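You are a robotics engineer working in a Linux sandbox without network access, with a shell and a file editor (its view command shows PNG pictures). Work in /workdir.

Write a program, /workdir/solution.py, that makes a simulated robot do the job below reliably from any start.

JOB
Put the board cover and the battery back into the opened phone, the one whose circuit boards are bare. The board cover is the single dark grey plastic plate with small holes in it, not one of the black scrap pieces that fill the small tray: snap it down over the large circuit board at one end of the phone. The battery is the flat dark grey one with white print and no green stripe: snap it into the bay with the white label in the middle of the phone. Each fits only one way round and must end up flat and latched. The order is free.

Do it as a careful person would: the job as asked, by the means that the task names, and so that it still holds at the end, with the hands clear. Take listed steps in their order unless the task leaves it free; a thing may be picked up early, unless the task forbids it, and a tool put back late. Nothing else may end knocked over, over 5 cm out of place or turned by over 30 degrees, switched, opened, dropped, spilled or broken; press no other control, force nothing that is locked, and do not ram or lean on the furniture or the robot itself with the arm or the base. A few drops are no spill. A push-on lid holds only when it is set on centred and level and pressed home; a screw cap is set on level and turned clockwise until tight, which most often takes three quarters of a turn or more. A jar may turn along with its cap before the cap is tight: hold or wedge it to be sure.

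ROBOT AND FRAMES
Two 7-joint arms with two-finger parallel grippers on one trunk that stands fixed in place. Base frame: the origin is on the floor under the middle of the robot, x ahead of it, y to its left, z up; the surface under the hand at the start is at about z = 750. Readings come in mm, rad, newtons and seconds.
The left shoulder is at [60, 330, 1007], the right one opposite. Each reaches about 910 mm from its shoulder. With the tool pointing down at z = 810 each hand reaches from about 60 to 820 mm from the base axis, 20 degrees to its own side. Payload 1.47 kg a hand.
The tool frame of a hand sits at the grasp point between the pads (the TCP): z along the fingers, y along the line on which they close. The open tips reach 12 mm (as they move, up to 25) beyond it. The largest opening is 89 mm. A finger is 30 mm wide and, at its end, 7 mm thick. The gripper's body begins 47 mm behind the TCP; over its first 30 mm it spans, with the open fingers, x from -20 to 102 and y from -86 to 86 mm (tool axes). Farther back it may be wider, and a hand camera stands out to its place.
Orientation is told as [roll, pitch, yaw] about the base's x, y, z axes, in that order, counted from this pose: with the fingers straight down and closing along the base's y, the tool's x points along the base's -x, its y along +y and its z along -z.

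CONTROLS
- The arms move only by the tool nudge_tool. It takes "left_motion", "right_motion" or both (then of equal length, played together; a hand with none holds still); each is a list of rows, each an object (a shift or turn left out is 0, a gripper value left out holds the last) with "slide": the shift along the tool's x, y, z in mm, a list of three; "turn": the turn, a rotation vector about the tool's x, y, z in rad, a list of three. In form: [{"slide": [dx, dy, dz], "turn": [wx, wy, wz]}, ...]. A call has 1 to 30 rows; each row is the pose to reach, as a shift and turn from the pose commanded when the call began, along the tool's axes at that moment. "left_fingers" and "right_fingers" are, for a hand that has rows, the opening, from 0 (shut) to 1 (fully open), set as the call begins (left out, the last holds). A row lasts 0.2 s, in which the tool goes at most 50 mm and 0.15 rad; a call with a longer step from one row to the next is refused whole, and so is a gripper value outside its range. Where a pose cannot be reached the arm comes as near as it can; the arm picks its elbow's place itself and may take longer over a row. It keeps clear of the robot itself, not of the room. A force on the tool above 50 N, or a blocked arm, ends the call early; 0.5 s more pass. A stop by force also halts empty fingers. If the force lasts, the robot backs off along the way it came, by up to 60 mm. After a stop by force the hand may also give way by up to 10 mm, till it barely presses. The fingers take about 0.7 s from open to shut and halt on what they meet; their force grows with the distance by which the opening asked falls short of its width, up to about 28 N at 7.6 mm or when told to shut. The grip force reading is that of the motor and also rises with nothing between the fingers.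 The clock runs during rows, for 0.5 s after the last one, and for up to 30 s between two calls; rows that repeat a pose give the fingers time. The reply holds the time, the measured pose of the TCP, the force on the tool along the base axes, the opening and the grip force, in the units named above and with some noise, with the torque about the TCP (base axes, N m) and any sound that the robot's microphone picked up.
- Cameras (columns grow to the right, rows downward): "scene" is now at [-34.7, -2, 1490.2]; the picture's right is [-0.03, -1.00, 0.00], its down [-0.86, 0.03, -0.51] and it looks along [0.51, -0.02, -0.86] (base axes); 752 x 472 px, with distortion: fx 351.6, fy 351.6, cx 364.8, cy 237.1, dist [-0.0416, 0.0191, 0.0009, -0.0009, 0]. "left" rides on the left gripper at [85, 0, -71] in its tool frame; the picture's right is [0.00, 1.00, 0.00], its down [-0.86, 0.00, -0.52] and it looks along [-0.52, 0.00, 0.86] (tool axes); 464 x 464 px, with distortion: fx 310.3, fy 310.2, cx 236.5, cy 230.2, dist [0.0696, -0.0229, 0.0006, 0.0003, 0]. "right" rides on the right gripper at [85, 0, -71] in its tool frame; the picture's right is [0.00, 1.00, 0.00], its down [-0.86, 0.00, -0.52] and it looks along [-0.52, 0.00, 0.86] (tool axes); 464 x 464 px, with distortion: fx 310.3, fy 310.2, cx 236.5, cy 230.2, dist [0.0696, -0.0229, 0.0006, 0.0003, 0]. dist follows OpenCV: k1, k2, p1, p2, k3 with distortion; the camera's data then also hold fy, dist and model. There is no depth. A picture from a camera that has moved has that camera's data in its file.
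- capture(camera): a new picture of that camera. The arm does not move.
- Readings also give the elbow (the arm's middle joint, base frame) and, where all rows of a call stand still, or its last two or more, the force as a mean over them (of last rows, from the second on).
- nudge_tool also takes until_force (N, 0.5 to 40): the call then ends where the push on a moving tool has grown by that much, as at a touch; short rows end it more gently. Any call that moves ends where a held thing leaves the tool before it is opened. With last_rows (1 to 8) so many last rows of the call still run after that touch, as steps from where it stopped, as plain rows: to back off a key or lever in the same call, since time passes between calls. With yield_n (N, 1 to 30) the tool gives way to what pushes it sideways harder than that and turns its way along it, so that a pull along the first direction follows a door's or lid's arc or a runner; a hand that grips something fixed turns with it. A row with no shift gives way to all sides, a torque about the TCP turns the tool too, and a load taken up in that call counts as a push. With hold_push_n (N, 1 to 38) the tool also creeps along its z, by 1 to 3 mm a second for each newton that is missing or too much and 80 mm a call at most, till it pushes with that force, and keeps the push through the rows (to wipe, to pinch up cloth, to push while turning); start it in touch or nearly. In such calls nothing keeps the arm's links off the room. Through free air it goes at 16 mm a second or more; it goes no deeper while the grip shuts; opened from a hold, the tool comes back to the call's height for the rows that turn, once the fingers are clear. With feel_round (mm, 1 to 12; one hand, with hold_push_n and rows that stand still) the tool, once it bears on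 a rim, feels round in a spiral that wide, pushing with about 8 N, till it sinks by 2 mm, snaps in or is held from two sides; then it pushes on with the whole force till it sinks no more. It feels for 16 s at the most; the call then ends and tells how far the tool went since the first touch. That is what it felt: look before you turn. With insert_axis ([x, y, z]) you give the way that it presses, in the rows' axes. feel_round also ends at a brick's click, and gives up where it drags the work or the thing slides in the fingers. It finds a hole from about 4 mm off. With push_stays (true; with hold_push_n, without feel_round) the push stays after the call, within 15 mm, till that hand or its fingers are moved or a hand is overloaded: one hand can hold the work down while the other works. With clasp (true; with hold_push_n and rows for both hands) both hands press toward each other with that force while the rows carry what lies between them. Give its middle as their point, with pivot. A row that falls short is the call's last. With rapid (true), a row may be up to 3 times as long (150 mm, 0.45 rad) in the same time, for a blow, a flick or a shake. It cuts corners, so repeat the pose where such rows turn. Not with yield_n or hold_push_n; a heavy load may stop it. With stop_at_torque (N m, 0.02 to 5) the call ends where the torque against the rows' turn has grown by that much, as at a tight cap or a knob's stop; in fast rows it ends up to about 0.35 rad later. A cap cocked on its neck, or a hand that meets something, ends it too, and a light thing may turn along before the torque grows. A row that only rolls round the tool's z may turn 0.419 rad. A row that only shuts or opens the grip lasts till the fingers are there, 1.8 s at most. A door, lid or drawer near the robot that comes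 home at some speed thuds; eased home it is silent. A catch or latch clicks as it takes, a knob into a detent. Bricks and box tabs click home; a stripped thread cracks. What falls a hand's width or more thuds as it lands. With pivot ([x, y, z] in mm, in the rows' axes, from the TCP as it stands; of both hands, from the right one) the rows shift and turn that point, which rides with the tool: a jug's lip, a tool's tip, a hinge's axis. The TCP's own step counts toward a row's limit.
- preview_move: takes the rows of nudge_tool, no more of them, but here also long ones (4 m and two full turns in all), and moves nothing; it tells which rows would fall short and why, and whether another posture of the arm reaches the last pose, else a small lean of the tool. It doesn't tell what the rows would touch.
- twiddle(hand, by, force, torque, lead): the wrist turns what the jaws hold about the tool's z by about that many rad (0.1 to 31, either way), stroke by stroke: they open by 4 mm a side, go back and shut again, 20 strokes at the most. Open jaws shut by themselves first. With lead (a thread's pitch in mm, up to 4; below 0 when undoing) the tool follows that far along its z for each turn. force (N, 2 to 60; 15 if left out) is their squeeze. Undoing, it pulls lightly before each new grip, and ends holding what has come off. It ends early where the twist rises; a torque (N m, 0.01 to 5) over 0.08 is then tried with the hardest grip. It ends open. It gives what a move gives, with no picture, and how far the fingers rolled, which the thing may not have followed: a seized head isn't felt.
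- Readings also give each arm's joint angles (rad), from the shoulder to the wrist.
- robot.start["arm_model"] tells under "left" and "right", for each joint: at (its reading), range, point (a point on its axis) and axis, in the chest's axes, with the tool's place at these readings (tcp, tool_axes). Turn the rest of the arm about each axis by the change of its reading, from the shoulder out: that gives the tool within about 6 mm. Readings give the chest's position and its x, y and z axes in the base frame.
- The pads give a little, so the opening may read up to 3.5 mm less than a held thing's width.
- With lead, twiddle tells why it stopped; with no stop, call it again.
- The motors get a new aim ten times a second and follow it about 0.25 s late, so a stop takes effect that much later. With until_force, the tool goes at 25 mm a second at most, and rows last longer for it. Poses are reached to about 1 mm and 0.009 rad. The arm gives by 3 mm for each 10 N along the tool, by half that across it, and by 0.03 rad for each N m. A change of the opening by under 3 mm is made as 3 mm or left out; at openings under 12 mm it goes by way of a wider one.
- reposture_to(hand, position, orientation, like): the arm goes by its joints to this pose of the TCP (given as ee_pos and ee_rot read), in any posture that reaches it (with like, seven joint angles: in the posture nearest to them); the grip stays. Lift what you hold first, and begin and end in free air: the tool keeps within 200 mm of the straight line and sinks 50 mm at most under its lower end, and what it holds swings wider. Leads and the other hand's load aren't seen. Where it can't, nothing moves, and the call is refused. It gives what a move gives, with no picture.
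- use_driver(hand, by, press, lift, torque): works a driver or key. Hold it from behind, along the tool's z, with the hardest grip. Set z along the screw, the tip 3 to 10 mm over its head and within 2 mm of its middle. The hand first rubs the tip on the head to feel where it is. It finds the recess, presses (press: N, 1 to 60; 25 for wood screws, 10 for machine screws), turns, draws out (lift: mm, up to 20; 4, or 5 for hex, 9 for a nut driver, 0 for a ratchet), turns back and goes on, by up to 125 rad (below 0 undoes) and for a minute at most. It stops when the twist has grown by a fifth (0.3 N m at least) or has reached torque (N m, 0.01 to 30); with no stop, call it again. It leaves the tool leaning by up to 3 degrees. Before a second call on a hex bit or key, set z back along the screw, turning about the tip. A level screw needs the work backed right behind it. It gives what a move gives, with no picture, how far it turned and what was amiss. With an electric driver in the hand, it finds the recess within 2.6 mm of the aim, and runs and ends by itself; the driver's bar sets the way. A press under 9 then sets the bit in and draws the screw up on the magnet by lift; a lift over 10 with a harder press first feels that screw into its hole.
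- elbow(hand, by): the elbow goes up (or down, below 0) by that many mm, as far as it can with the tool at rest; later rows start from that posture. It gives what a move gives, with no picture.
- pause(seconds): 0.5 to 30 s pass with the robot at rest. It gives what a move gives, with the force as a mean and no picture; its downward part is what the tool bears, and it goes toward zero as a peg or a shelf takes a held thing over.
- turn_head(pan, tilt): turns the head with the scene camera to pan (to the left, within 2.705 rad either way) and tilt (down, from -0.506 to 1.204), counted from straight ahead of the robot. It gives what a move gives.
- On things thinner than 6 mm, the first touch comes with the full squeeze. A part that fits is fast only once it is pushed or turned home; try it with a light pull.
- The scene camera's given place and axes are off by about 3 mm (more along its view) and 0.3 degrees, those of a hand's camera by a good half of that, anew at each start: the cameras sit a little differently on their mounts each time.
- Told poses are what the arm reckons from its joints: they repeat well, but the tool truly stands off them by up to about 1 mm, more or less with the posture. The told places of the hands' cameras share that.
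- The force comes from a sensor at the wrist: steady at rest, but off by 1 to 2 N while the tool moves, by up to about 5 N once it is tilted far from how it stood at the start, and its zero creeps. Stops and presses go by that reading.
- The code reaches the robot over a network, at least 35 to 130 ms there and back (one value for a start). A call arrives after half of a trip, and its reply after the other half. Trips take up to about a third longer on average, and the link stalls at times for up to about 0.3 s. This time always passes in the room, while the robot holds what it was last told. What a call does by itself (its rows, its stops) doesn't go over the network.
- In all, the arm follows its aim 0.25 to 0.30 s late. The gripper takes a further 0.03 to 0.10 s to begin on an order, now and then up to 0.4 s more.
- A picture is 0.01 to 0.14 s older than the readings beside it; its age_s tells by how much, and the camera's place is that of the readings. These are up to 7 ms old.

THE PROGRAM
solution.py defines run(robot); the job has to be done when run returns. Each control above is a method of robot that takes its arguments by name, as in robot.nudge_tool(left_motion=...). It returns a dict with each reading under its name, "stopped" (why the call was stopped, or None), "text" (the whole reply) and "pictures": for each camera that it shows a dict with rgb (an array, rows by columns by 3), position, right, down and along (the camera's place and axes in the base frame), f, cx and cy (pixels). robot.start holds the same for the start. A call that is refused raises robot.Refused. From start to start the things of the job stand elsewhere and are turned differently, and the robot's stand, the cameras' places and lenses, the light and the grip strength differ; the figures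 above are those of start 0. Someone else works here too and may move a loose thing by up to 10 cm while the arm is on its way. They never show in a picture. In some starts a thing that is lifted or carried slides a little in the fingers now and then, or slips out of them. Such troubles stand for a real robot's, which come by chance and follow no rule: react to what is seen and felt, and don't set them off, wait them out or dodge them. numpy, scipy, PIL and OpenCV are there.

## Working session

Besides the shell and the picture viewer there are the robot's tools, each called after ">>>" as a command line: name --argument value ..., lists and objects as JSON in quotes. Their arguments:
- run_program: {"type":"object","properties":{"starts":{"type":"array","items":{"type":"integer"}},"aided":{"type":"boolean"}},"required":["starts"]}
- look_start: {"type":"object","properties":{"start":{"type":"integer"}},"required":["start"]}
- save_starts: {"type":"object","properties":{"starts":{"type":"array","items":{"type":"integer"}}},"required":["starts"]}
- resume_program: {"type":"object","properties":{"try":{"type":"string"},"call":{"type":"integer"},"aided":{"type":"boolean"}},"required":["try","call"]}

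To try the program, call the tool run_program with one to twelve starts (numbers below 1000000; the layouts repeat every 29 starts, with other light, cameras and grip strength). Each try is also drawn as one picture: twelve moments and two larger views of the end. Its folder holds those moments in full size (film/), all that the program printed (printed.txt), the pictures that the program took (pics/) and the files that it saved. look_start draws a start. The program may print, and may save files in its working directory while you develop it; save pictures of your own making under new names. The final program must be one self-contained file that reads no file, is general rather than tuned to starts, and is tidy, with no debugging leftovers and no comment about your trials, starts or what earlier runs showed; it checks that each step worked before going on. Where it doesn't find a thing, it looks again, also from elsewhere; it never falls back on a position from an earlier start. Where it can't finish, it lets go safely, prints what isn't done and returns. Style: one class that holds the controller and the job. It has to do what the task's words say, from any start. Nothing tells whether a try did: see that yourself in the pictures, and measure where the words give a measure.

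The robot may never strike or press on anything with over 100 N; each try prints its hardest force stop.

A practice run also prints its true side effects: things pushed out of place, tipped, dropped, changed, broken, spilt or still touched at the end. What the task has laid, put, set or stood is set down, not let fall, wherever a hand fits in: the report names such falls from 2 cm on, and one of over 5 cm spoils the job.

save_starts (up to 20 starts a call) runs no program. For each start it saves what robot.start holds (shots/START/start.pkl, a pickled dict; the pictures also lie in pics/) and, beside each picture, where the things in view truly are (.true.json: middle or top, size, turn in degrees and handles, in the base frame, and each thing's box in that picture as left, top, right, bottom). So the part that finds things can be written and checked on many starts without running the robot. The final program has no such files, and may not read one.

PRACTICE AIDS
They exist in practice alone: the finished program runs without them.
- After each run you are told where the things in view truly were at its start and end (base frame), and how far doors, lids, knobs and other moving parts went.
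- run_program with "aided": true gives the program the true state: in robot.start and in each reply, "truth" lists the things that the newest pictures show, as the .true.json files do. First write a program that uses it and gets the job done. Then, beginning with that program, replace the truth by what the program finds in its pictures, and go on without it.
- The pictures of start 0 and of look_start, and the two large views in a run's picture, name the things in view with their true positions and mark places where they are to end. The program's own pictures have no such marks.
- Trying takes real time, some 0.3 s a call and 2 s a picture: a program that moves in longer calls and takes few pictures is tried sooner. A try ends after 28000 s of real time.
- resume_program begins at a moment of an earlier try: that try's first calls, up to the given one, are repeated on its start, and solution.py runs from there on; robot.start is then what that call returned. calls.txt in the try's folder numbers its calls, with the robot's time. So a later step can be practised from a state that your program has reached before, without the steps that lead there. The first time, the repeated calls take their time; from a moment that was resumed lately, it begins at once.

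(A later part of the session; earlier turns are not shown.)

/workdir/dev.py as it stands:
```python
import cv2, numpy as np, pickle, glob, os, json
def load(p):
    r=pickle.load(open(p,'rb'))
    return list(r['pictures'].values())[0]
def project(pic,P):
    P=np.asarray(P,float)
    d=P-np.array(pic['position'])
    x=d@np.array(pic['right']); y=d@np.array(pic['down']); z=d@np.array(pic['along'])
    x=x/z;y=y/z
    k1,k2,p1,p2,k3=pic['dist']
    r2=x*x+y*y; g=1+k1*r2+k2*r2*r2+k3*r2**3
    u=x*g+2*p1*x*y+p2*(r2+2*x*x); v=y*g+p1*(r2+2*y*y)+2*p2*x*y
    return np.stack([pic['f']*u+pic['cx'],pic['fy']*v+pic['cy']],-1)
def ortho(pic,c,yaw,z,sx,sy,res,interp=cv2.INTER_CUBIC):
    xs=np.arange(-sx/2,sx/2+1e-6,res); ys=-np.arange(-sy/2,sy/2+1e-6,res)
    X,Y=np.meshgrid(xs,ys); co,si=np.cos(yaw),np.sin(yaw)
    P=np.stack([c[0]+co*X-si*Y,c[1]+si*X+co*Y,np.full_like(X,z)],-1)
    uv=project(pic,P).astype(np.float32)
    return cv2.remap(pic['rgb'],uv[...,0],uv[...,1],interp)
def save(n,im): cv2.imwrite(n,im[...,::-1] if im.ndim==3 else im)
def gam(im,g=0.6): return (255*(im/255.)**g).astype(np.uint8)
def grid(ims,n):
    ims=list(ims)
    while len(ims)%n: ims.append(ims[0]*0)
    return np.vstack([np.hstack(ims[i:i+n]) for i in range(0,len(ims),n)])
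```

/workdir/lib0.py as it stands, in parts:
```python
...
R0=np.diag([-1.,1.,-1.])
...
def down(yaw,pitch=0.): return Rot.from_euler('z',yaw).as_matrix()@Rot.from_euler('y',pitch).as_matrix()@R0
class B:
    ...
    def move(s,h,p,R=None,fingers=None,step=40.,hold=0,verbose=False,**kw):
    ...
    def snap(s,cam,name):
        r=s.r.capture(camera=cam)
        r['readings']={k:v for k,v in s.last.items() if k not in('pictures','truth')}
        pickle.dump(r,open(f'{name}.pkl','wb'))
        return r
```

>>> run_program --starts '[0]' --aided true

```text
start 0: the program ran to its end; ended at 60 s after 44 calls; force stops 0; side effects: board cover is still touched; picture: runs/005_start0/film.png
truly, at the start (base frame, mm): opened phone middle [595.0, 83.0, 753.0], turned 116.0 degrees; old phone battery middle [490.0, -100.0, 753.0], turned 90.0 degrees; black board cover middle [490.0, 100.0, 752.0], turned 90.0 degrees; metal spudger middle [631.0, -180.0, 754.0], turned -158.0 degrees; blue double brush middle [638.0, -153.0, 759.0], turned -63.0 degrees; curved tweezers middle [621.0, -230.0, 758.0], turned 138.0 degrees; curved tweezers leg middle [630.0, -229.0, 756.0], turned to -0.0 degrees (shut 0.0, open 6.0); speaker module middle [750.0, 330.0, 752.0], turned -90.0 degrees; precision screwdriver middle [694.0, -93.0, 757.0], turned -144.0 degrees; charger switch middle [625.0, -399.0, 770.0], slid to 0.0 (shut 0.0, open 14.0); white back cover middle [718.0, 96.0, 754.0], turned 136.0 degrees; flat wooden brush middle [761.0, -166.0, 754.0], turned -7.0 degrees; bottle cap middle [839.0, -75.0, 901.0], turned -90.0 degrees; black desk bin middle [783.0, 502.0, 810.0], turned -90.0 degrees; screwdriver swivel middle [750.0, -52.0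, 758.0], turned to 0.0 degrees (shut 0.0, open 360.0)
truly, at the end (base frame, mm): opened phone middle [595.0, 83.0, 753.0], turned 116.0 degrees; black board cover middle [490.0, 100.0, 770.0], turned 90.0 degrees; old phone battery middle [490.0, -100.0, 753.0], turned 90.0 degrees; white back cover middle [718.0, 96.0, 754.0], turned 136.0 degrees; precision screwdriver middle [694.0, -93.0, 757.0], turned -144.0 degrees; blue double brush middle [638.0, -153.0, 759.0], turned -63.0 degrees; metal spudger middle [631.0, -180.0, 754.0], turned -158.0 degrees; new phone battery middle [500.0, -550.0, 753.0], turned -78.0 degrees; blue wiping cloth middle [826.0, 34.0, 770.0], its own corners [[803.0, 100.0, 751.0], [766.0, 3.0, 751.0], [855.0, -33.0, 782.0], [889.0, 63.0, 782.0]], 94% lying open; speaker module middle [750.0, 330.0, 752.0], turned -90.0 degrees; charger switch middle [625.0, -399.0, 770.0], slid to 0.0 (shut 0.0, open 14.0); curved tweezers leg middle [630.0, -229.0, 756.0], turned to -0.0 degrees (shut 0.0, open 6.0); curved tweezers middle [621.0, -230.0, 758.0], turned 138.0 degrees; big yellow screwdriver middle [820.0, -147.0, 758.0], turned -6.0 degrees; flat wooden brush middle [761.0, -166.0, 754.0], turned -7.0 degrees; steel parts dish middle [510.0, -670.0, 771.0], turned -90.0 degrees
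truly, parts that move: curved tweezers leg turns from 0 (shut) to 6 (open) degrees: -0 at the start, -0 to -0 on the way, -0 at the end; charger switch slides from 0 (shut) to 14 (open) mm: 0 at the start, 0 to 0 on the way, 0 at the end; screwdriver swivel turns from 0 (shut) to 360 (open) degrees: 0 at the start, 0 to 0 on the way, 0 at the end
0.0] w 60.3 0.1 j7 -2.124 None  {}
move left [490. 100. 760.] -> [490.8, 100.5, 771.7] [0.002, 0.0, 0.005] F [-0.1, 0.8, 0.9] T [-0.05, 0.0, 0.01] w 60.0 0.0 j7 -2.094 stopped in row 11 (left hand): the force on the tool changed by as much as was asked; the commanded pose now lies on the row's line, as far along as the tool got SHORT {}
move left [490.  100.  774.2] -> [489.9, 99.3, 773.5] [0.002, 0.0, 0.005] F [-0.2, 0.3, -0.2] T [-0.05, -0.03, 0.0] w 60.3 0.1 j7 -2.094 None  {}
move left [490.  100.  774.2] -> [490.0, 99.4, 773.8] [0.0, 0.0, 0.005] F [-0.2, 0.2, -0.1] T [-0.03, -0.03, 0.0] w 47.6 27.6 j7 -2.094 None  {}
clock: 58.2
left_ee_pos: [490.0, 99.4, 773.8]
left_ee_rot: [0.0, 0.0, 0.005]
left_force: [-0.2, 0.2, -0.1]
left_mean force: [-0.25, 0.26, 0.0]
left_wrist_torque: [-0.03, -0.03, 0.0]
left_grip_width: 47.6
left_grasp_force: 27.6
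left_joint angles: [2.676, -0.661, -2.145, 2.121, -0.801, 0.801, -2.094]
left_elbow: [261.0, 382.0, 1220.9]
right_ee_pos: [350.2, -399.9, 999.7]
right_ee_rot: [0.0, 0.0, 0.0]
right_force: [-0.2, -0.1, -0.1]
right_mean force: [-0.32, 0.12, -0.25]
right_wrist_torque: [0.01, -0.03, 0.01]
right_grip_width: 88.7
right_grasp_force: 0.0
right_joint angles: [0.939, -1.035, -0.806, 2.442, -0.67, 1.564, -2.686]
right_elbow: [-47.1, -540.9, 1188.0]
left joints allow a turn about the tool's z of: [1.047, -5.411]
chest position: [0.1, -0.1, 1006.9]
chest axes: [[1.0, 0.0, 0.0], [0.0, 1.0, 0.0], [0.0, 0.0, 1.0]]
head pan, tilt: [-0.03, 1.037]
move left [490.  100.  791.7] -> [489.9, 99.6, 791.3] [0.0, 0.0, 0.005] F [-0.1, 0.3, -0.1] T [-0.04, 0.0, 0.0] w 47.6 27.4 j7 -2.117 None  {}
clock: 59.7
left_ee_pos: [489.9, 99.6, 791.3]
left_ee_rot: [0.0, 0.0, 0.005]
left_force: [-0.1, 0.3, -0.1]
left_mean force: [-0.24, 0.36, -0.01]
left_wrist_torque: [-0.04, 0.0, 0.0]
left_grip_width: 47.6
left_grasp_force: 27.4
left_joint angles: [2.639, -0.634, -2.094, 2.121, -0.764, 0.833, -2.117]
left_elbow: [251.9, 383.7, 1228.1]
right_ee_pos: [350.2, -399.9, 999.7]
right_ee_rot: [0.0, 0.0, 0.0]
right_force: [-0.2, 0.1, -0.5]
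right_mean force: [-0.31, 0.1, -0.22]
right_wrist_torque: [-0.02, -0.03, 0.01]
right_grip_width: 88.7
right_grasp_force: 0.2
right_joint angles: [0.939, -1.035, -0.806, 2.442, -0.67, 1.564, -2.686]
right_elbow: [-47.1, -540.9, 1188.0]
left joints allow a turn about the tool's z of: [1.047, -5.411]
chest position: [0.1, -0.1, 1006.9]
chest axes: [[1.0, 0.0, 0.0], [0.0, 1.0, 0.0], [0.0, 0.0, 1.0]]
head pan, tilt: [-0.03, 1.037]
```

```bash
cd /workdir; grep -E "TOUCH|755" runs/005_start0/printed.txt | cut -c1-200;  cat > /tmp/a.py <<'E'
import sys; sys.path.insert(0,'/workdir')
from dev import *
d='runs/005_start0/'
ims=[cv2.resize(gam(load(d+f'{y}.pkl')['rgb']),None,fx=1.5,fy=1.5,interpolation=cv2.INTER_CUBIC) for y in ['closed','down','grip','lift']]
save('v/a.png',grid(ims,2))
E
python3 /tmp/a.py
```

```text
move left [520 300 755] -> [519.9, 300.9, 762.7] [0.0, 0.003, 0.302] F [-0.4, 0.5, 0.7] T [-0.04, -0.03, 0.0] w 88.7 0.1 j7 -2.29 stopped in row 11 (left hand): the force on the tool changed by as muc
TOUCH 1.0 88.7 [520.0, 300.8, 762.7] [-0.3, 0.4, 0.4] [-0.45, 0.4, 0.61]
move left [520 300 755] -> [520.4, 299.4, 767.4] [-0.002, 0.0, 0.302] F [-0.2, 0.6, 0.4] T [-0.06, -0.03, 0.0] w 76.0 0.6 j7 -2.285 stopped in row 8 (left hand): the force on the tool changed by as mu
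TOUCH 0.85 76.0 [520.4, 299.4, 767.4] [0.0, 0.5, 0.3] [0.01, 0.49, 0.25]
move left [520 300 755] -> [519.8, 299.7, 770.0] [0.002, -0.002, 0.298] F [-0.2, 0.3, 0.4] T [-0.01, 0.0, -0.01] w 66.7 0.0 j7 -2.281 stopped in row 7 (left hand): the force on the tool changed by as 
TOUCH 0.75 66.7 [519.8, 299.6, 770.0] [0.1, 0.4, 0.3] [0.06, 0.42, 0.45]
move left [520 300 755] -> [520.0, 299.8, 772.3] [0.002, -0.002, 0.299] F [-0.2, 0.6, 0.9] T [-0.05, -0.02, 0.0] w 58.0 0.1 j7 -2.281 stopped in row 6 (left hand): the force on the tool changed by as 
TOUCH 0.65 58.0 [519.9, 299.9, 772.3] [0.0, 0.4, 0.8] [-0.08, 0.44, 0.79]
move left [520 300 755] -> [519.7, 301.0, 773.6] [-0.005, 0.0, 0.297] F [-0.1, -0.1, 0.2] T [0.04, -0.02, 0.0] w 48.7 0.1 j7 -2.288 stopped in row 5 (left hand): the force on the tool changed by as mu
TOUCH 0.55 48.7 [519.6, 301.0, 773.6] [0.0, 0.0, 0.4] [0.09, 0.02, 0.28]
move left [520 300 755] -> [520.1, 299.3, 775.1] [0.004, -0.001, 0.3] F [-0.2, 0.0, 0.6] T [-0.01, 0.0, 0.0] w 36.0 0.0 j7 -2.274 stopped in row 5 (left hand): the force on the tool changed by as much
TOUCH 0.4 36.0 [520.1, 299.3, 775.2] [0.0, 0.0, 0.2] [0.0, 0.09, 0.33]
move left [520 300 755] -> [520.2, 300.0, 776.0] [-0.005, 0.0, 0.3] F [-0.2, 0.2, 0.2] T [-0.04, -0.02, 0.01] w 18.0 0.1 j7 -2.281 stopped in row 4 (left hand): the force on the tool changed by as muc
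TOUCH 0.2 18.0 [520.2, 300.2, 776.0] [0.0, 0.1, 0.2] [0.02, 0.01, 0.23]
move left [520 300 755] -> [519.4, 299.8, 774.9] [0.005, 0.002, 0.3] F [0.0, 0.5, 0.0] T [-0.07, 0.01, 0.01] w 0.0 22.6 j7 -2.269 stopped in row 5 (left hand): the force on the tool changed by as much
TOUCH 0.0 0.0 [519.5, 299.8, 774.8] [0.0, 0.2, 0.3] [-0.09, 0.31, 0.26]
```

View /workdir/v/a.png

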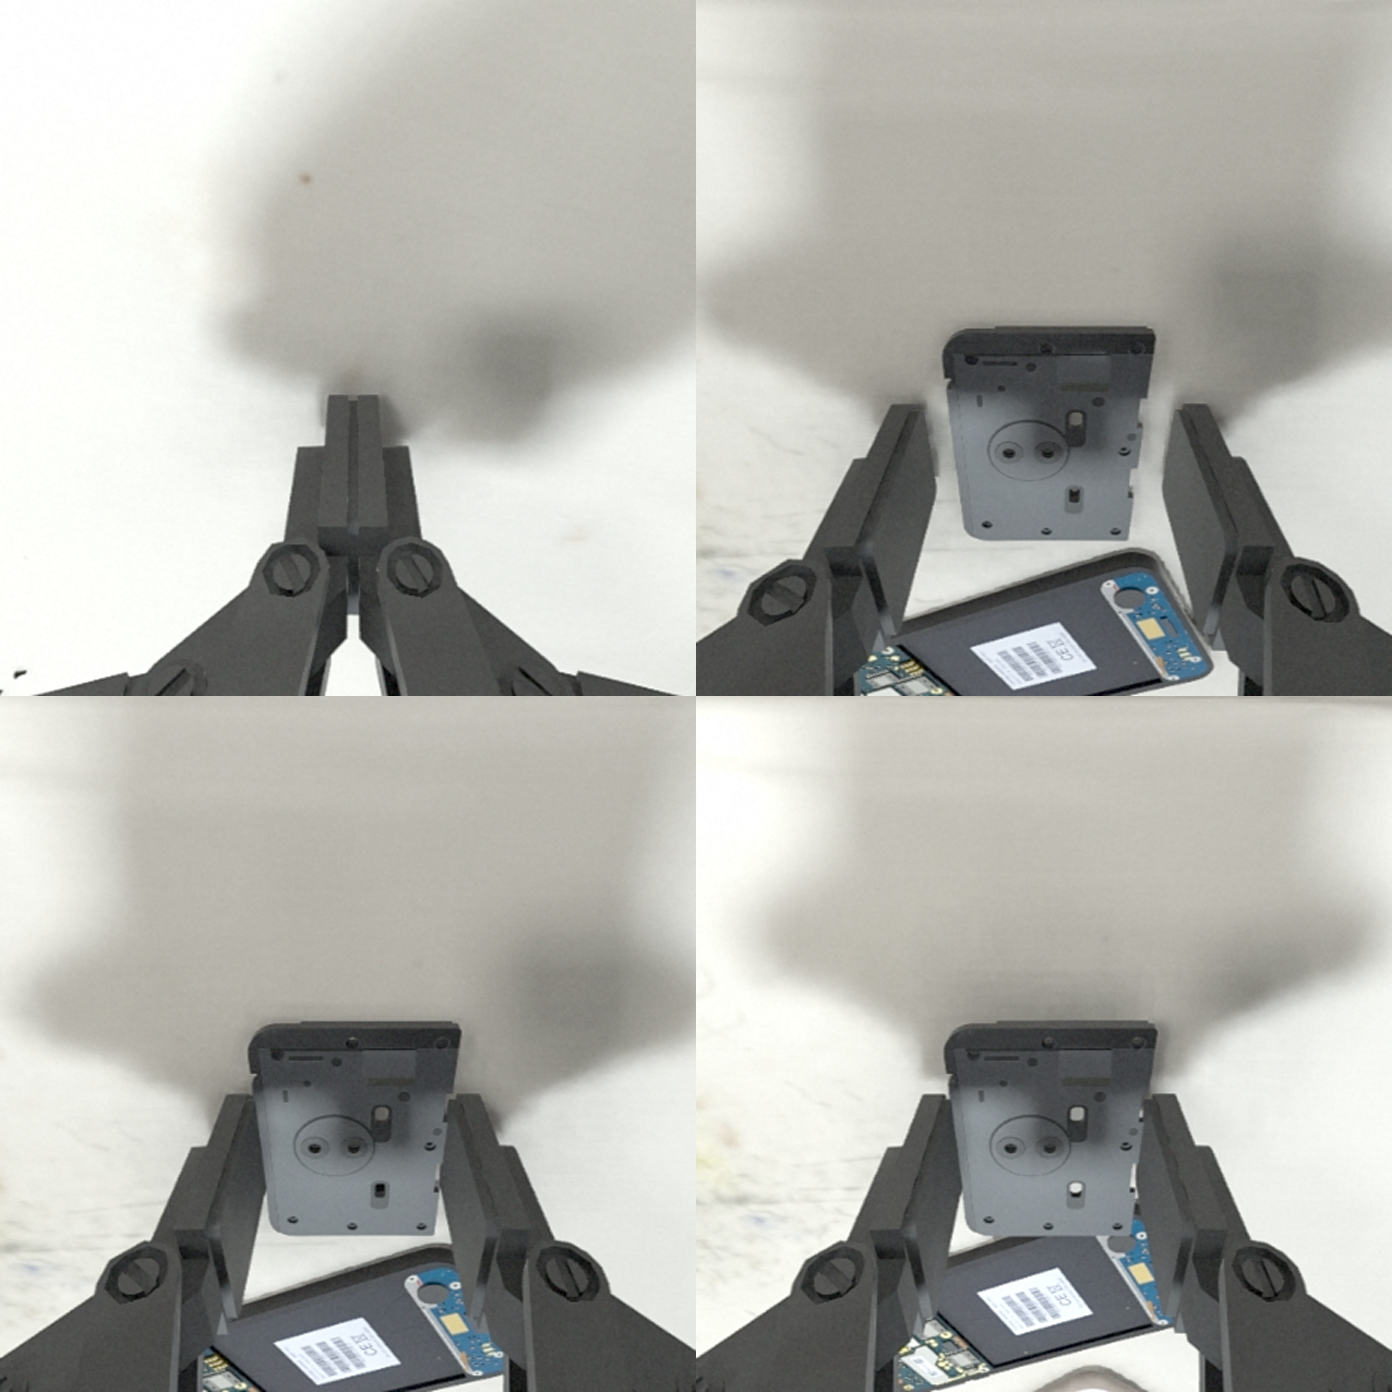

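```bash
cd /workdir; cat > /tmp/body.py <<'E'
def rpy(R): return list(Rot.from_matrix(R@R0.T).as_euler('xyz'))
def run(robot):
    b=B(robot)
    b.move('left',[450,80,960],step=25)
    # right camera looks along +y, level
    R=down(np.pi/2,-np.radians(58.8))
    cam=np.array([450,-90,945.])
    p=cam-R@np.array([85,0,-71.])
    b.move('left',[450,200,960],step=25)
    r=robot.reposture_to(hand='right',position=list(p),orientation=rpy(R)); b.last=r; b.cmd['right']=(p,R)
    print(r['text'])
    k=0
    for yaw,roll in [(0,0),(0,-0.5),(0,-1.2),(np.pi/2,0),(np.pi/2,-0.5),(np.pi,-0.5),(np.pi,0)]:
        Rl=Rot.from_euler('x',roll).as_matrix()@down(yaw)
        c=np.array([450,70,945.])
        b.move('left',c+[0,100,0]-Rl@np.array([0,0,22.]),Rl,step=25,hold=2)
        b.move('left',c-Rl@np.array([0,0,22.]),Rl,step=25,hold=2)
        b.snap('right',f'u{k}'); k+=1
        b.move('left',c+[0,100,0]-Rl@np.array([0,0,22.]),Rl,step=25)
E
cat lib0.py /tmp/body.py > solution.py
```

```text
(no output)
```

>>> resume_program --try "runs/005_start0" --call 44 --aided true

```text
start 0: the program ran to its end; ended at 109 s after 31 calls; force stops 0; side effects: board cover is still touched; picture: runs/006_start0/film.png
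truly, at the start (base frame, mm): opened phone middle [595.0, 83.0, 753.0], turned 116.0 degrees; old phone battery middle [490.0, -100.0, 753.0], turned 90.0 degrees; black board cover middle [490.0, 100.0, 752.0], turned 90.0 degrees; metal spudger middle [631.0, -180.0, 754.0], turned -158.0 degrees; blue double brush middle [638.0, -153.0, 759.0], turned -63.0 degrees; curved tweezers middle [621.0, -230.0, 758.0], turned 138.0 degrees; curved tweezers leg middle [630.0, -229.0, 756.0], turned to -0.0 degrees (shut 0.0, open 6.0); speaker module middle [750.0, 330.0, 752.0], turned -90.0 degrees; precision screwdriver middle [694.0, -93.0, 757.0], turned -144.0 degrees; charger switch middle [625.0, -399.0, 770.0], slid to 0.0 (shut 0.0, open 14.0); white back cover middle [718.0, 96.0, 754.0], turned 136.0 degrees; flat wooden brush middle [761.0, -166.0, 754.0], turned -7.0 degrees; bottle cap middle [839.0, -75.0, 901.0], turned -90.0 degrees; black desk bin middle [783.0, 502.0, 810.0], turned -90.0 degrees; screwdriver swivel middle [750.0, -52.0, 758.0], turned to 0.0 degrees (shut 0.0, open 360.0)
truly, at the end (base frame, mm): opened phone middle [595.0, 83.0, 753.0], turned 116.0 degrees; black board cover middle [449.0, 171.0, 945.0], turned -90.0 degrees; old phone battery middle [490.0, -100.0, 753.0], turned 90.0 degrees; blue double brush middle [638.0, -153.0, 759.0], turned -63.0 degrees; metal spudger middle [631.0, -180.0, 754.0], turned -158.0 degrees; white back cover middle [718.0, 96.0, 754.0], turned 136.0 degrees; curved tweezers leg middle [630.0, -229.0, 756.0], turned to -0.0 degrees (shut 0.0, open 6.0); curved tweezers middle [621.0, -230.0, 758.0], turned 138.0 degrees; speaker module middle [750.0, 330.0, 752.0], turned -90.0 degrees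; bottle cap middle [839.0, -75.0, 901.0], turned -90.0 degrees; alcohol bottle middle [839.0, -75.0, 850.0], turned -90.0 degrees; blue wiping cloth middle [826.0, 34.0, 770.0], its own corners [[803.0, 100.0, 751.0], [766.0, 3.0, 751.0], [855.0, -33.0, 782.0], [889.0, 63.0, 782.0]], 94% lying open
truly, parts that move: curved tweezers leg turns from 0 (shut) to 6 (open) degrees: -0 at the start, -0 to -0 on the way, -0 at the end; charger switch slides from 0 (shut) to 14 (open) mm: 0 at the start, 0 to 0 on the way, 0 at the end; screwdriver swivel turns from 0 (shut) to 360 (open) degrees: 0 at the start, 0 to 0 on the way, 0 at the end
[450.   80.5 964.3] -> [449.6, 80.3, 964.8] [-0.499, -0.005, -0.004] F [-0.1, 0.2, -0.3] T [-0.06, -0.02, 0.02] w 47.6 27.0 j7 -2.347 None  {}
move left [450.  180.5 964.3] -> [449.1, 180.5, 964.6] [-0.501, 0.0, -0.003] F [-0.6, 0.3, -0.2] T [-0.07, -0.09, 0.06] w 47.6 27.7 j7 -2.492 None  {}
move left [450.  190.5 953. ] -> [449.6, 190.3, 952.8] [-1.201, 0.0, -0.002] F [-0.5, -0.2, 0.0] T [-0.02, -0.04, 0.09] w 47.6 27.1 j7 -2.822 None  {}
move left [450.   90.5 953. ] -> [449.6, 90.5, 953.3] [-1.199, 0.0, -0.002] F [-0.4, -0.2, -0.1] T [-0.03, -0.01, 0.08] w 47.6 28.3 j7 -2.7 None  {}
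move left [450.  190.5 953. ] -> [450.0, 190.5, 953.7] [-1.201, -0.002, -0.002] F [0.0, -0.4, 0.0] T [0.0, 0.0, 0.01] w 47.6 28.0 j7 -2.813 None  {}
move left [450. 170. 967.] -> [450.2, 170.1, 967.3] [0.0, 0.002, 1.564] F [-0.2, 0.2, -0.3] T [-0.03, -0.04, 0.0] w 47.6 27.9 j7 -1.054 None  {}
move left [450.  70. 967.] -> [449.8, 70.0, 967.1] [0.0, 0.002, 1.562] F [-0.1, 0.2, 0.0] T [-0.03, -0.01, 0.0] w 47.6 26.9 j7 -0.99 None  {}
move left [450. 170. 967.] -> [450.2, 169.9, 966.7] [0.0, 0.0, 1.569] F [-0.4, 0.2, -0.3] T [-0.04, -0.04, 0.0] w 47.6 27.5 j7 -1.047 None  {}
move left [450.  180.5 964.3] -> [450.3, 180.9, 964.0] [0.0, 0.503, 1.564] F [-0.5, -0.1, 0.0] T [0.0, -0.07, 0.05] w 47.6 27.9 j7 -1.421 None  {}
move left [450.   80.5 964.3] -> [449.7, 80.7, 964.3] [-0.002, 0.503, 1.564] F [-0.4, 0.2, -0.3] T [-0.06, -0.06, 0.04] w 47.6 27.5 j7 -1.344 None  {}
move left [450.  180.5 964.3] -> [450.0, 180.5, 964.8] [0.0, 0.503, 1.564] F [-0.3, -0.4, -0.3] T [0.01, -0.04, 0.03] w 47.6 28.2 j7 -1.405 None  {}
move left [450.  180.5 964.3] -> [450.5, 180.1, 963.8] [0.499, 0.005, 3.136] F [-0.1, 0.0, -0.1] T [-0.03, -0.01, 0.01] w 47.6 27.5 j7 -0.014 None  {}
move left [450.   80.5 964.3] -> [449.1, 80.1, 964.3] [0.501, 0.005, 3.136] F [0.0, 0.1, -0.1] T [-0.02, 0.0, 0.01] w 47.6 27.5 j7 0.108 None  {}
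move left [450.  180.5 964.3] -> [450.1, 180.8, 964.5] [0.501, 0.0, 3.138] F [0.1, 0.0, 0.3] T [0.01, -0.01, 0.0] w 47.6 27.7 j7 -0.002 None  {}
move left [450. 170. 967.] -> [450.6, 170.0, 967.7] [0.0, -0.001, 3.138] F [-0.3, 0.1, -0.2] T [-0.01, -0.03, 0.0] w 47.6 27.7 j7 0.457 None  {}
move left [450.  70. 967.] -> [450.0, 70.2, 966.8] [0.002, -0.001, 3.138] F [-0.1, 0.3, -0.1] T [-0.04, -0.01, 0.0] w 47.6 27.0 j7 0.583 None  {}
move left [450. 170. 967.] -> [450.0, 170.3, 966.7] [0.002, -0.001, 3.14] F [-0.1, 0.2, -0.3] T [-0.03, -0.02, -0.01] w 47.6 27.4 j7 0.45 None  {}
```

```bash
cd /workdir; cat > /tmp/a.py <<'E'
import sys; sys.path.insert(0,'/workdir')
from dev import *
d='runs/006_start0/'
ims=[cv2.resize(gam(load(d+f'u{y}.pkl')['rgb'],0.5)[130:310,140:340],None,fx=2.4,fy=2.4,interpolation=cv2.INTER_CUBIC) for y in range(7)]
save('v/a.png',grid(ims,3))
E
python3 /tmp/a.py
```

```text
(no output)
```

View /workdir/v/a.png

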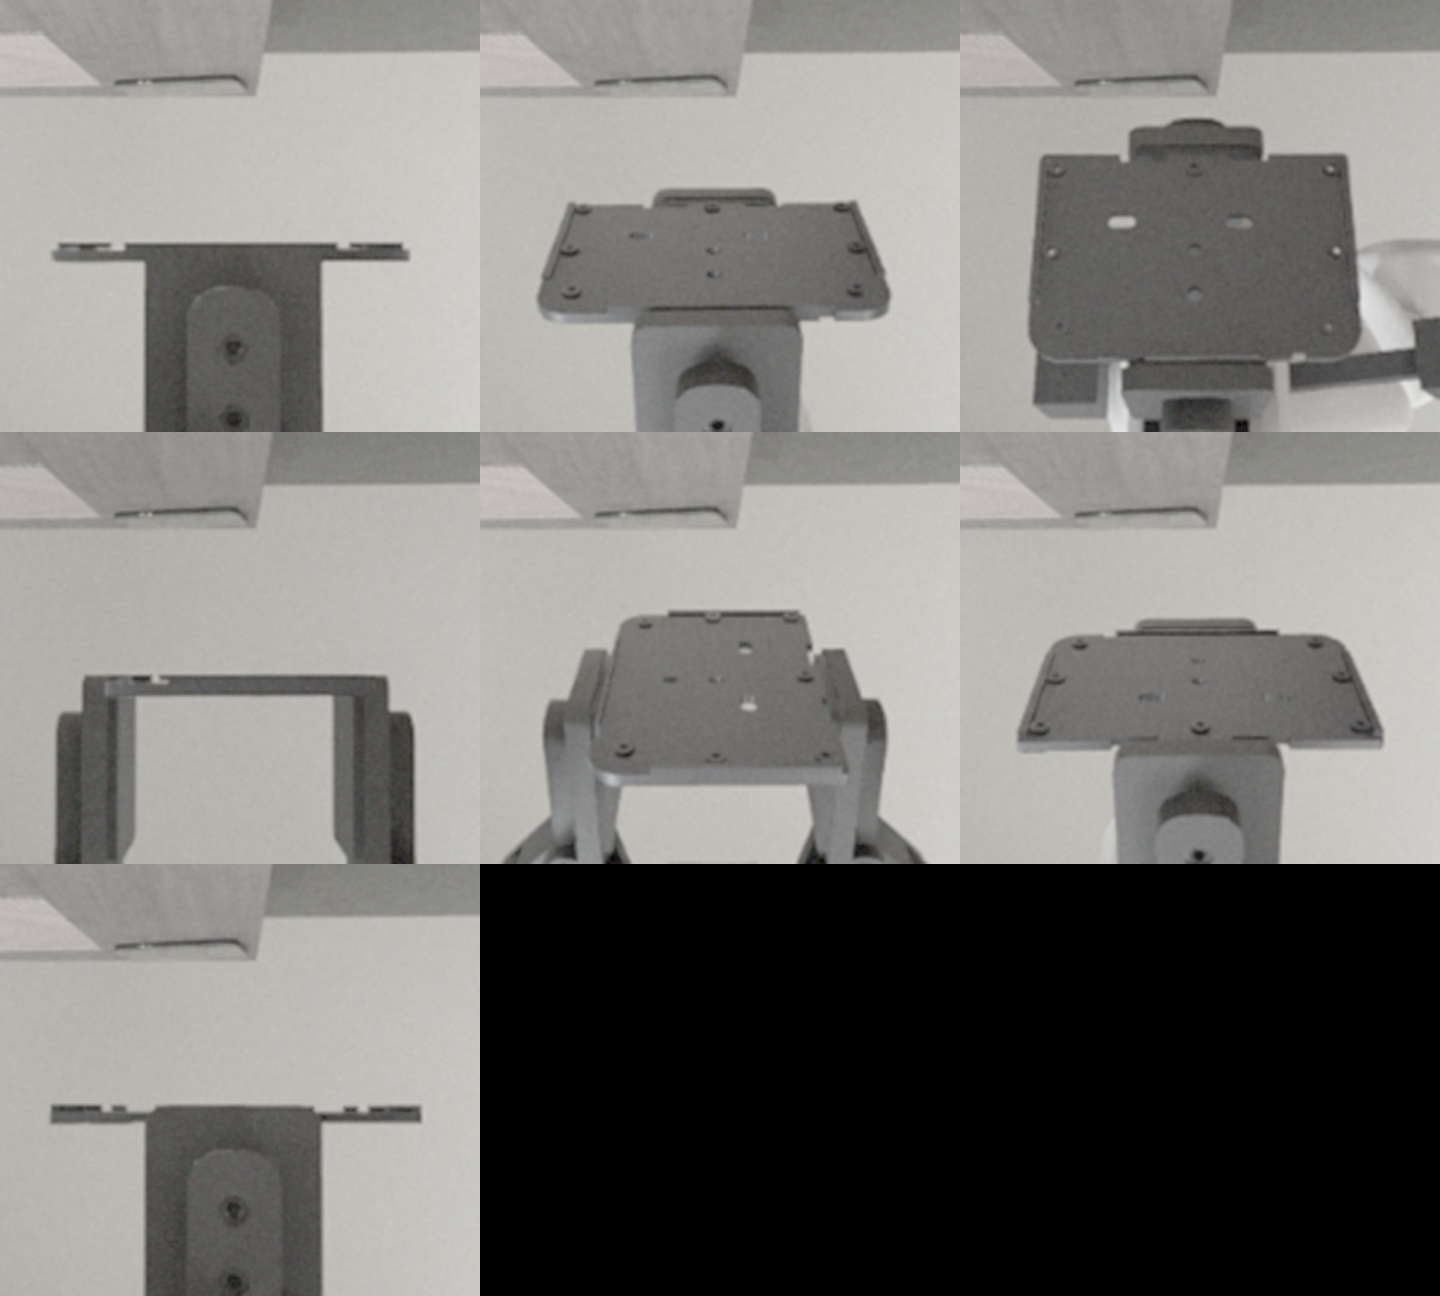

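```bash
cd /workdir; cat > /tmp/a.py <<'E'
import sys; sys.path.insert(0,'/workdir')
from dev import *
d='runs/004_start7/'
def mosaic(names,c,yaw,z,sx,sy,res,g=0.6):
    ims=[ortho(load(d+n+'.pkl'),c,yaw,z,sx,sy,res) for n in names]
    def prep(im):
        a=np.log(cv2.cvtColor(im,cv2.COLOR_RGB2GRAY).astype(np.float32)+8)
        return cv2.GaussianBlur(a,(0,0),2)-cv2.GaussianBlur(a,(0,0),25)
    ref=prep(ims[0]); Ws=[]
    for im in ims:
        W=np.eye(2,3,dtype=np.float32)
        sh,_=cv2.phaseCorrelate(ref,prep(im)); W[:,2]=sh
        cc,W=cv2.findTransformECC(ref,prep(im),W,cv2.MOTION_AFFINE,(3,60,1e-5)); Ws.append(np.vstack([W,[0,0,1]]))
    M=np.linalg.inv(np.mean(Ws,0))
    out=[cv2.warpAffine(im,(W@M)[:2],im.shape[1::-1],flags=cv2.INTER_CUBIC|cv2.WARP_INVERSE_MAP,borderMode=cv2.BORDER_REPLICATE) for im,W in zip(ims,Ws)]
    m=gam(np.median(out,0).astype(np.uint8),g)
    m=np.ascontiguousarray(m)
    for x in range(-80,81,5):
        u=int(round((x+sx/2)/res)); 
        for y in range(-45,46,5):
            v=int(round((sy/2-y)/res)); cv2.circle(m,(u,v),1,(255,0,0),-1)
        cv2.putText(m,str(x),(u-10,12),0,0.4,(200,0,0))
    for y in range(-45,46,5): cv2.putText(m,str(y),(0,int((sy/2-y)/res)+4),0,0.4,(200,0,0))
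    return m
save('v/a.png',mosaic([f'p{y}' for y in ['top',20,65,110,155,200,245,290]],(568,115),np.radians(-92),756,160,84,0.1))
a=mosaic([f'c{y}' for y in ['top',20,65,110,155,200,245,290]],(490,150),np.radians(90),753.5,64,80,0.1,0.5)
b=mosaic([f'b{y}' for y in ['top',270,180,90,10]],(490,-50),np.radians(90),755,90,80,0.1)
save('v/b.png',np.hstack([a,b]))
E
python3 /tmp/a.py
```

```text
Traceback (most recent call last):
  File "/tmp/a.py", line 25, in <module>
    save('v/a.png',mosaic([f'p{y}' for y in ['top',20,65,110,155,200,245,290]],(568,115),np.radians(-92),756,160,84,0.1))
                   ~~~~~~^^^^^^^^^^^^^^^^^^^^^^^^^^^^^^^^^^^^^^^^^^^^^^^^^^^^^^^^^^^^^^^^^^^^^^^^^^^^^^^^^^^^^^^^^^^^^^^
  File "/tmp/a.py", line 13, in mosaic
    cc,W=cv2.findTransformECC(ref,prep(im),W,cv2.MOTION_AFFINE,(3,60,1e-5)); Ws.append(np.vstack([W,[0,0,1]]))
         ~~~~~~~~~~~~~~~~~~~~^^^^^^^^^^^^^^^^^^^^^^^^^^^^^^^^^^^^^^^^^^^^^^
cv2.error: OpenCV(4.12.0) /io/opencv/modules/video/src/ecc.cpp:589: error: (-7:Iterations do not converge) The algorithm stopped before its convergence. The correlation is going to be minimized. Images may be uncorrelated or non-overlapped in function 'findTransformECC'
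```

View /workdir/v/a.png

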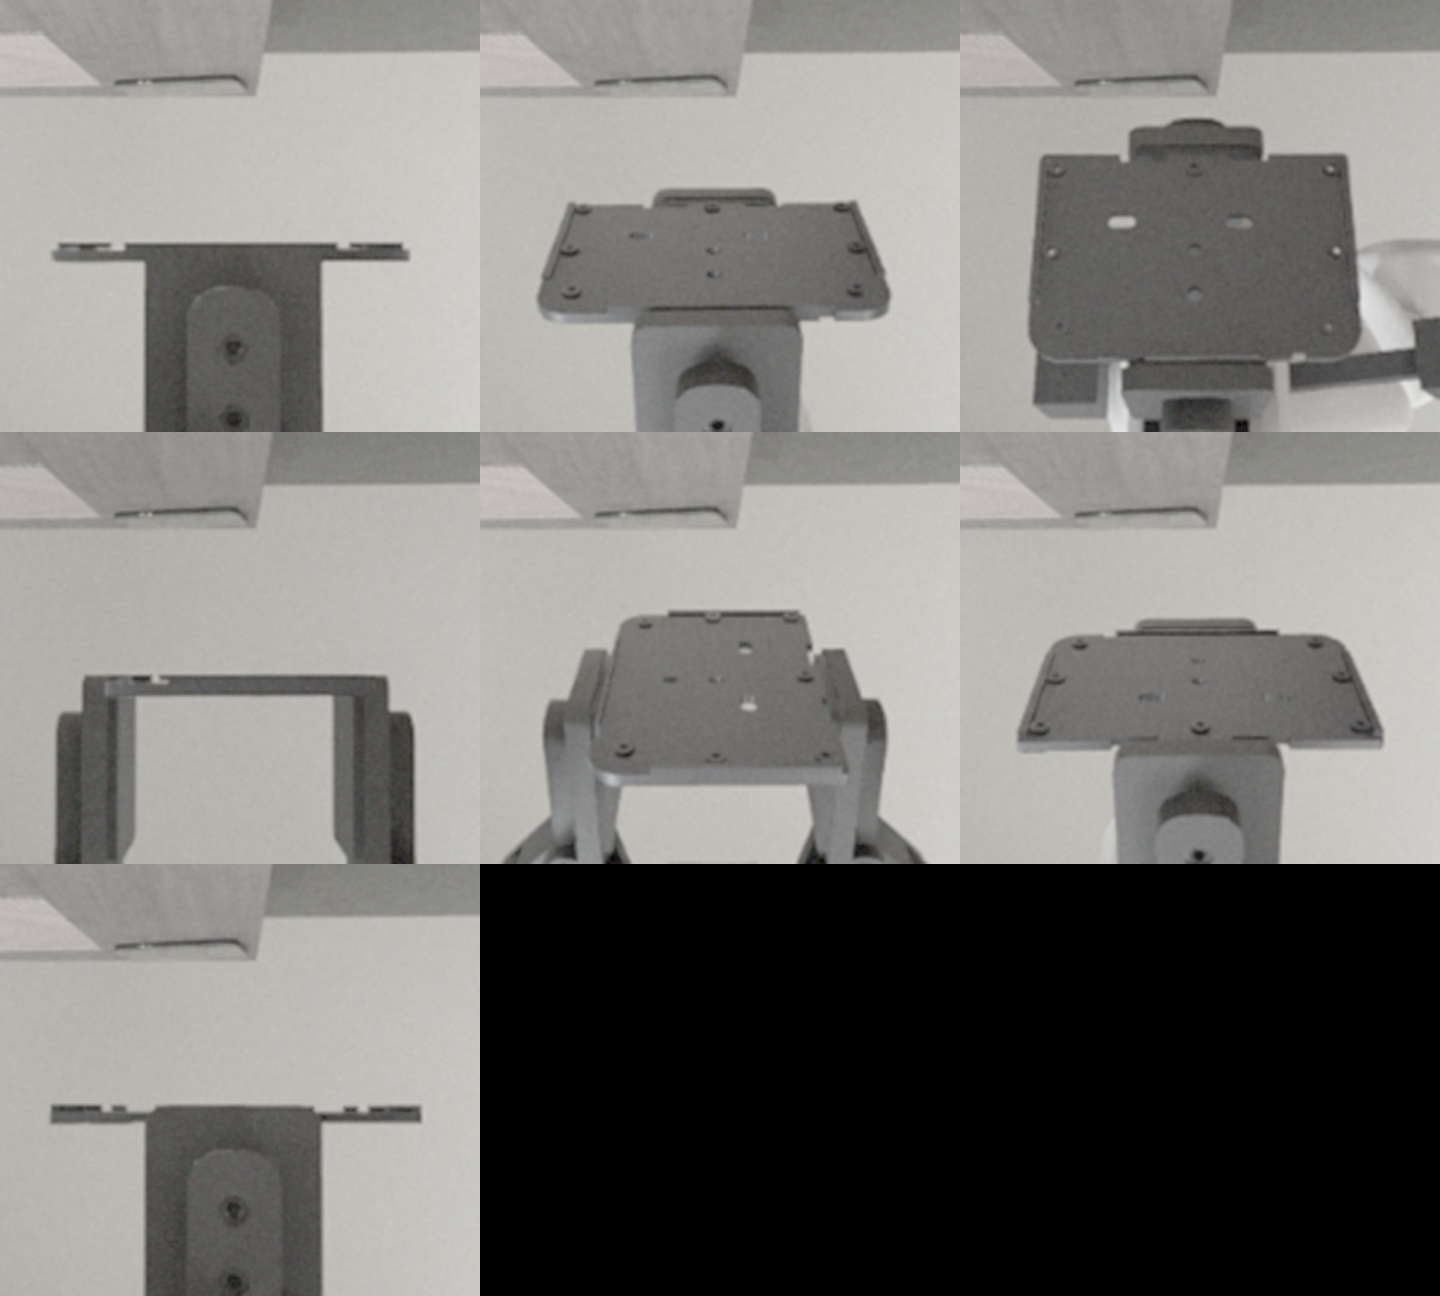

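View /workdir/v/b.png

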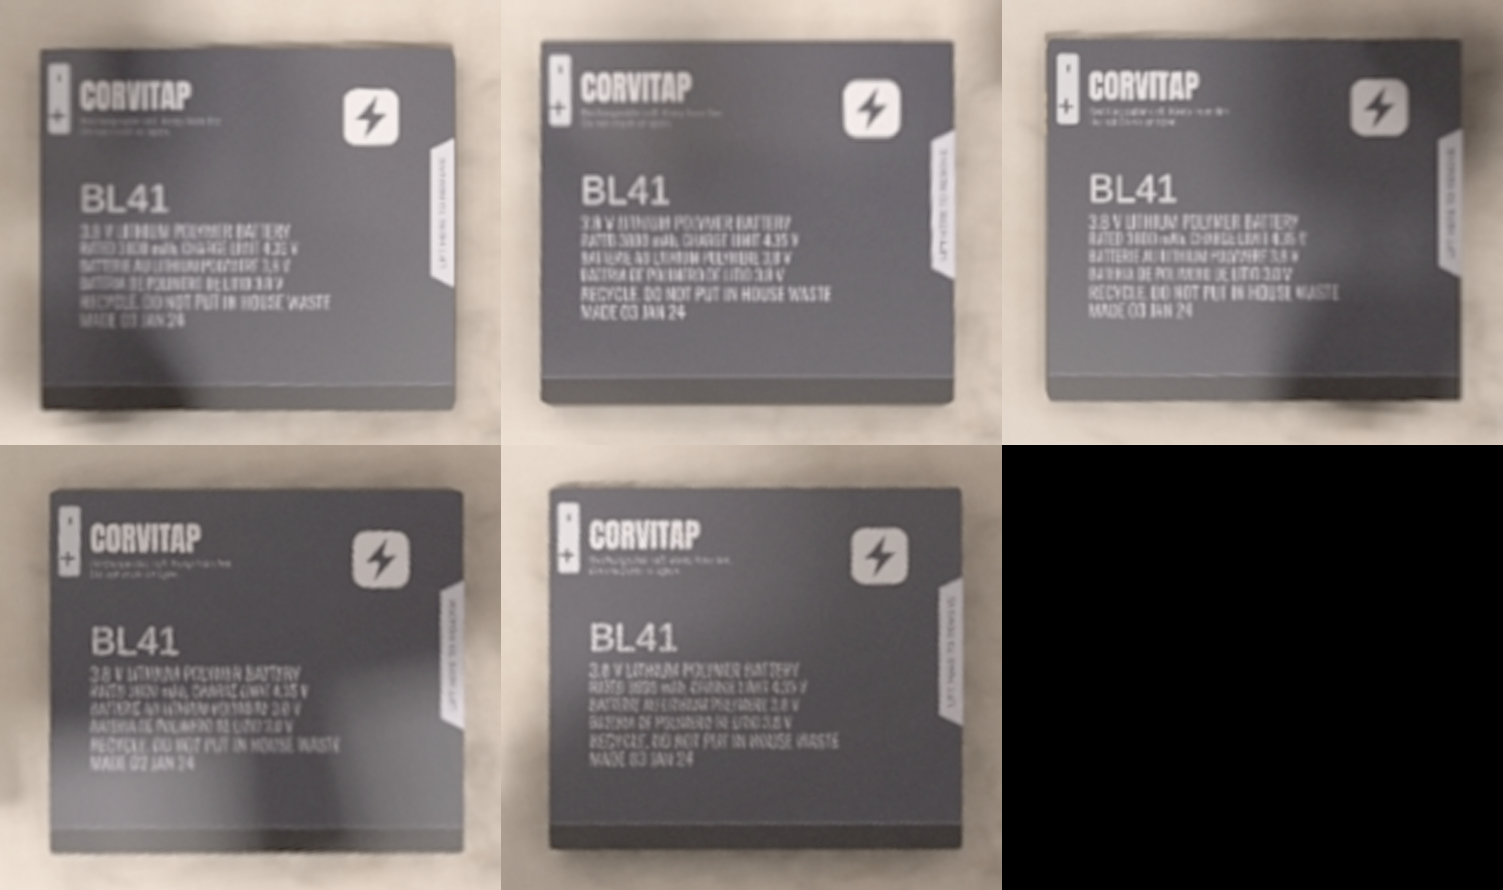

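```bash
cd /workdir; sed -i 's/sh,_=cv2.phaseCorrelate(ref,prep(im)); W\[:,2\]=sh/W[:,2]=np.array(cv2.minMaxLoc(cv2.matchTemplate(prep(im),ref[35:-35,35:-35].copy(),cv2.TM_CCOEFF_NORMED))[3])-35/' /tmp/a.py; python3 /tmp/a.py
```

```text
(no output)
```

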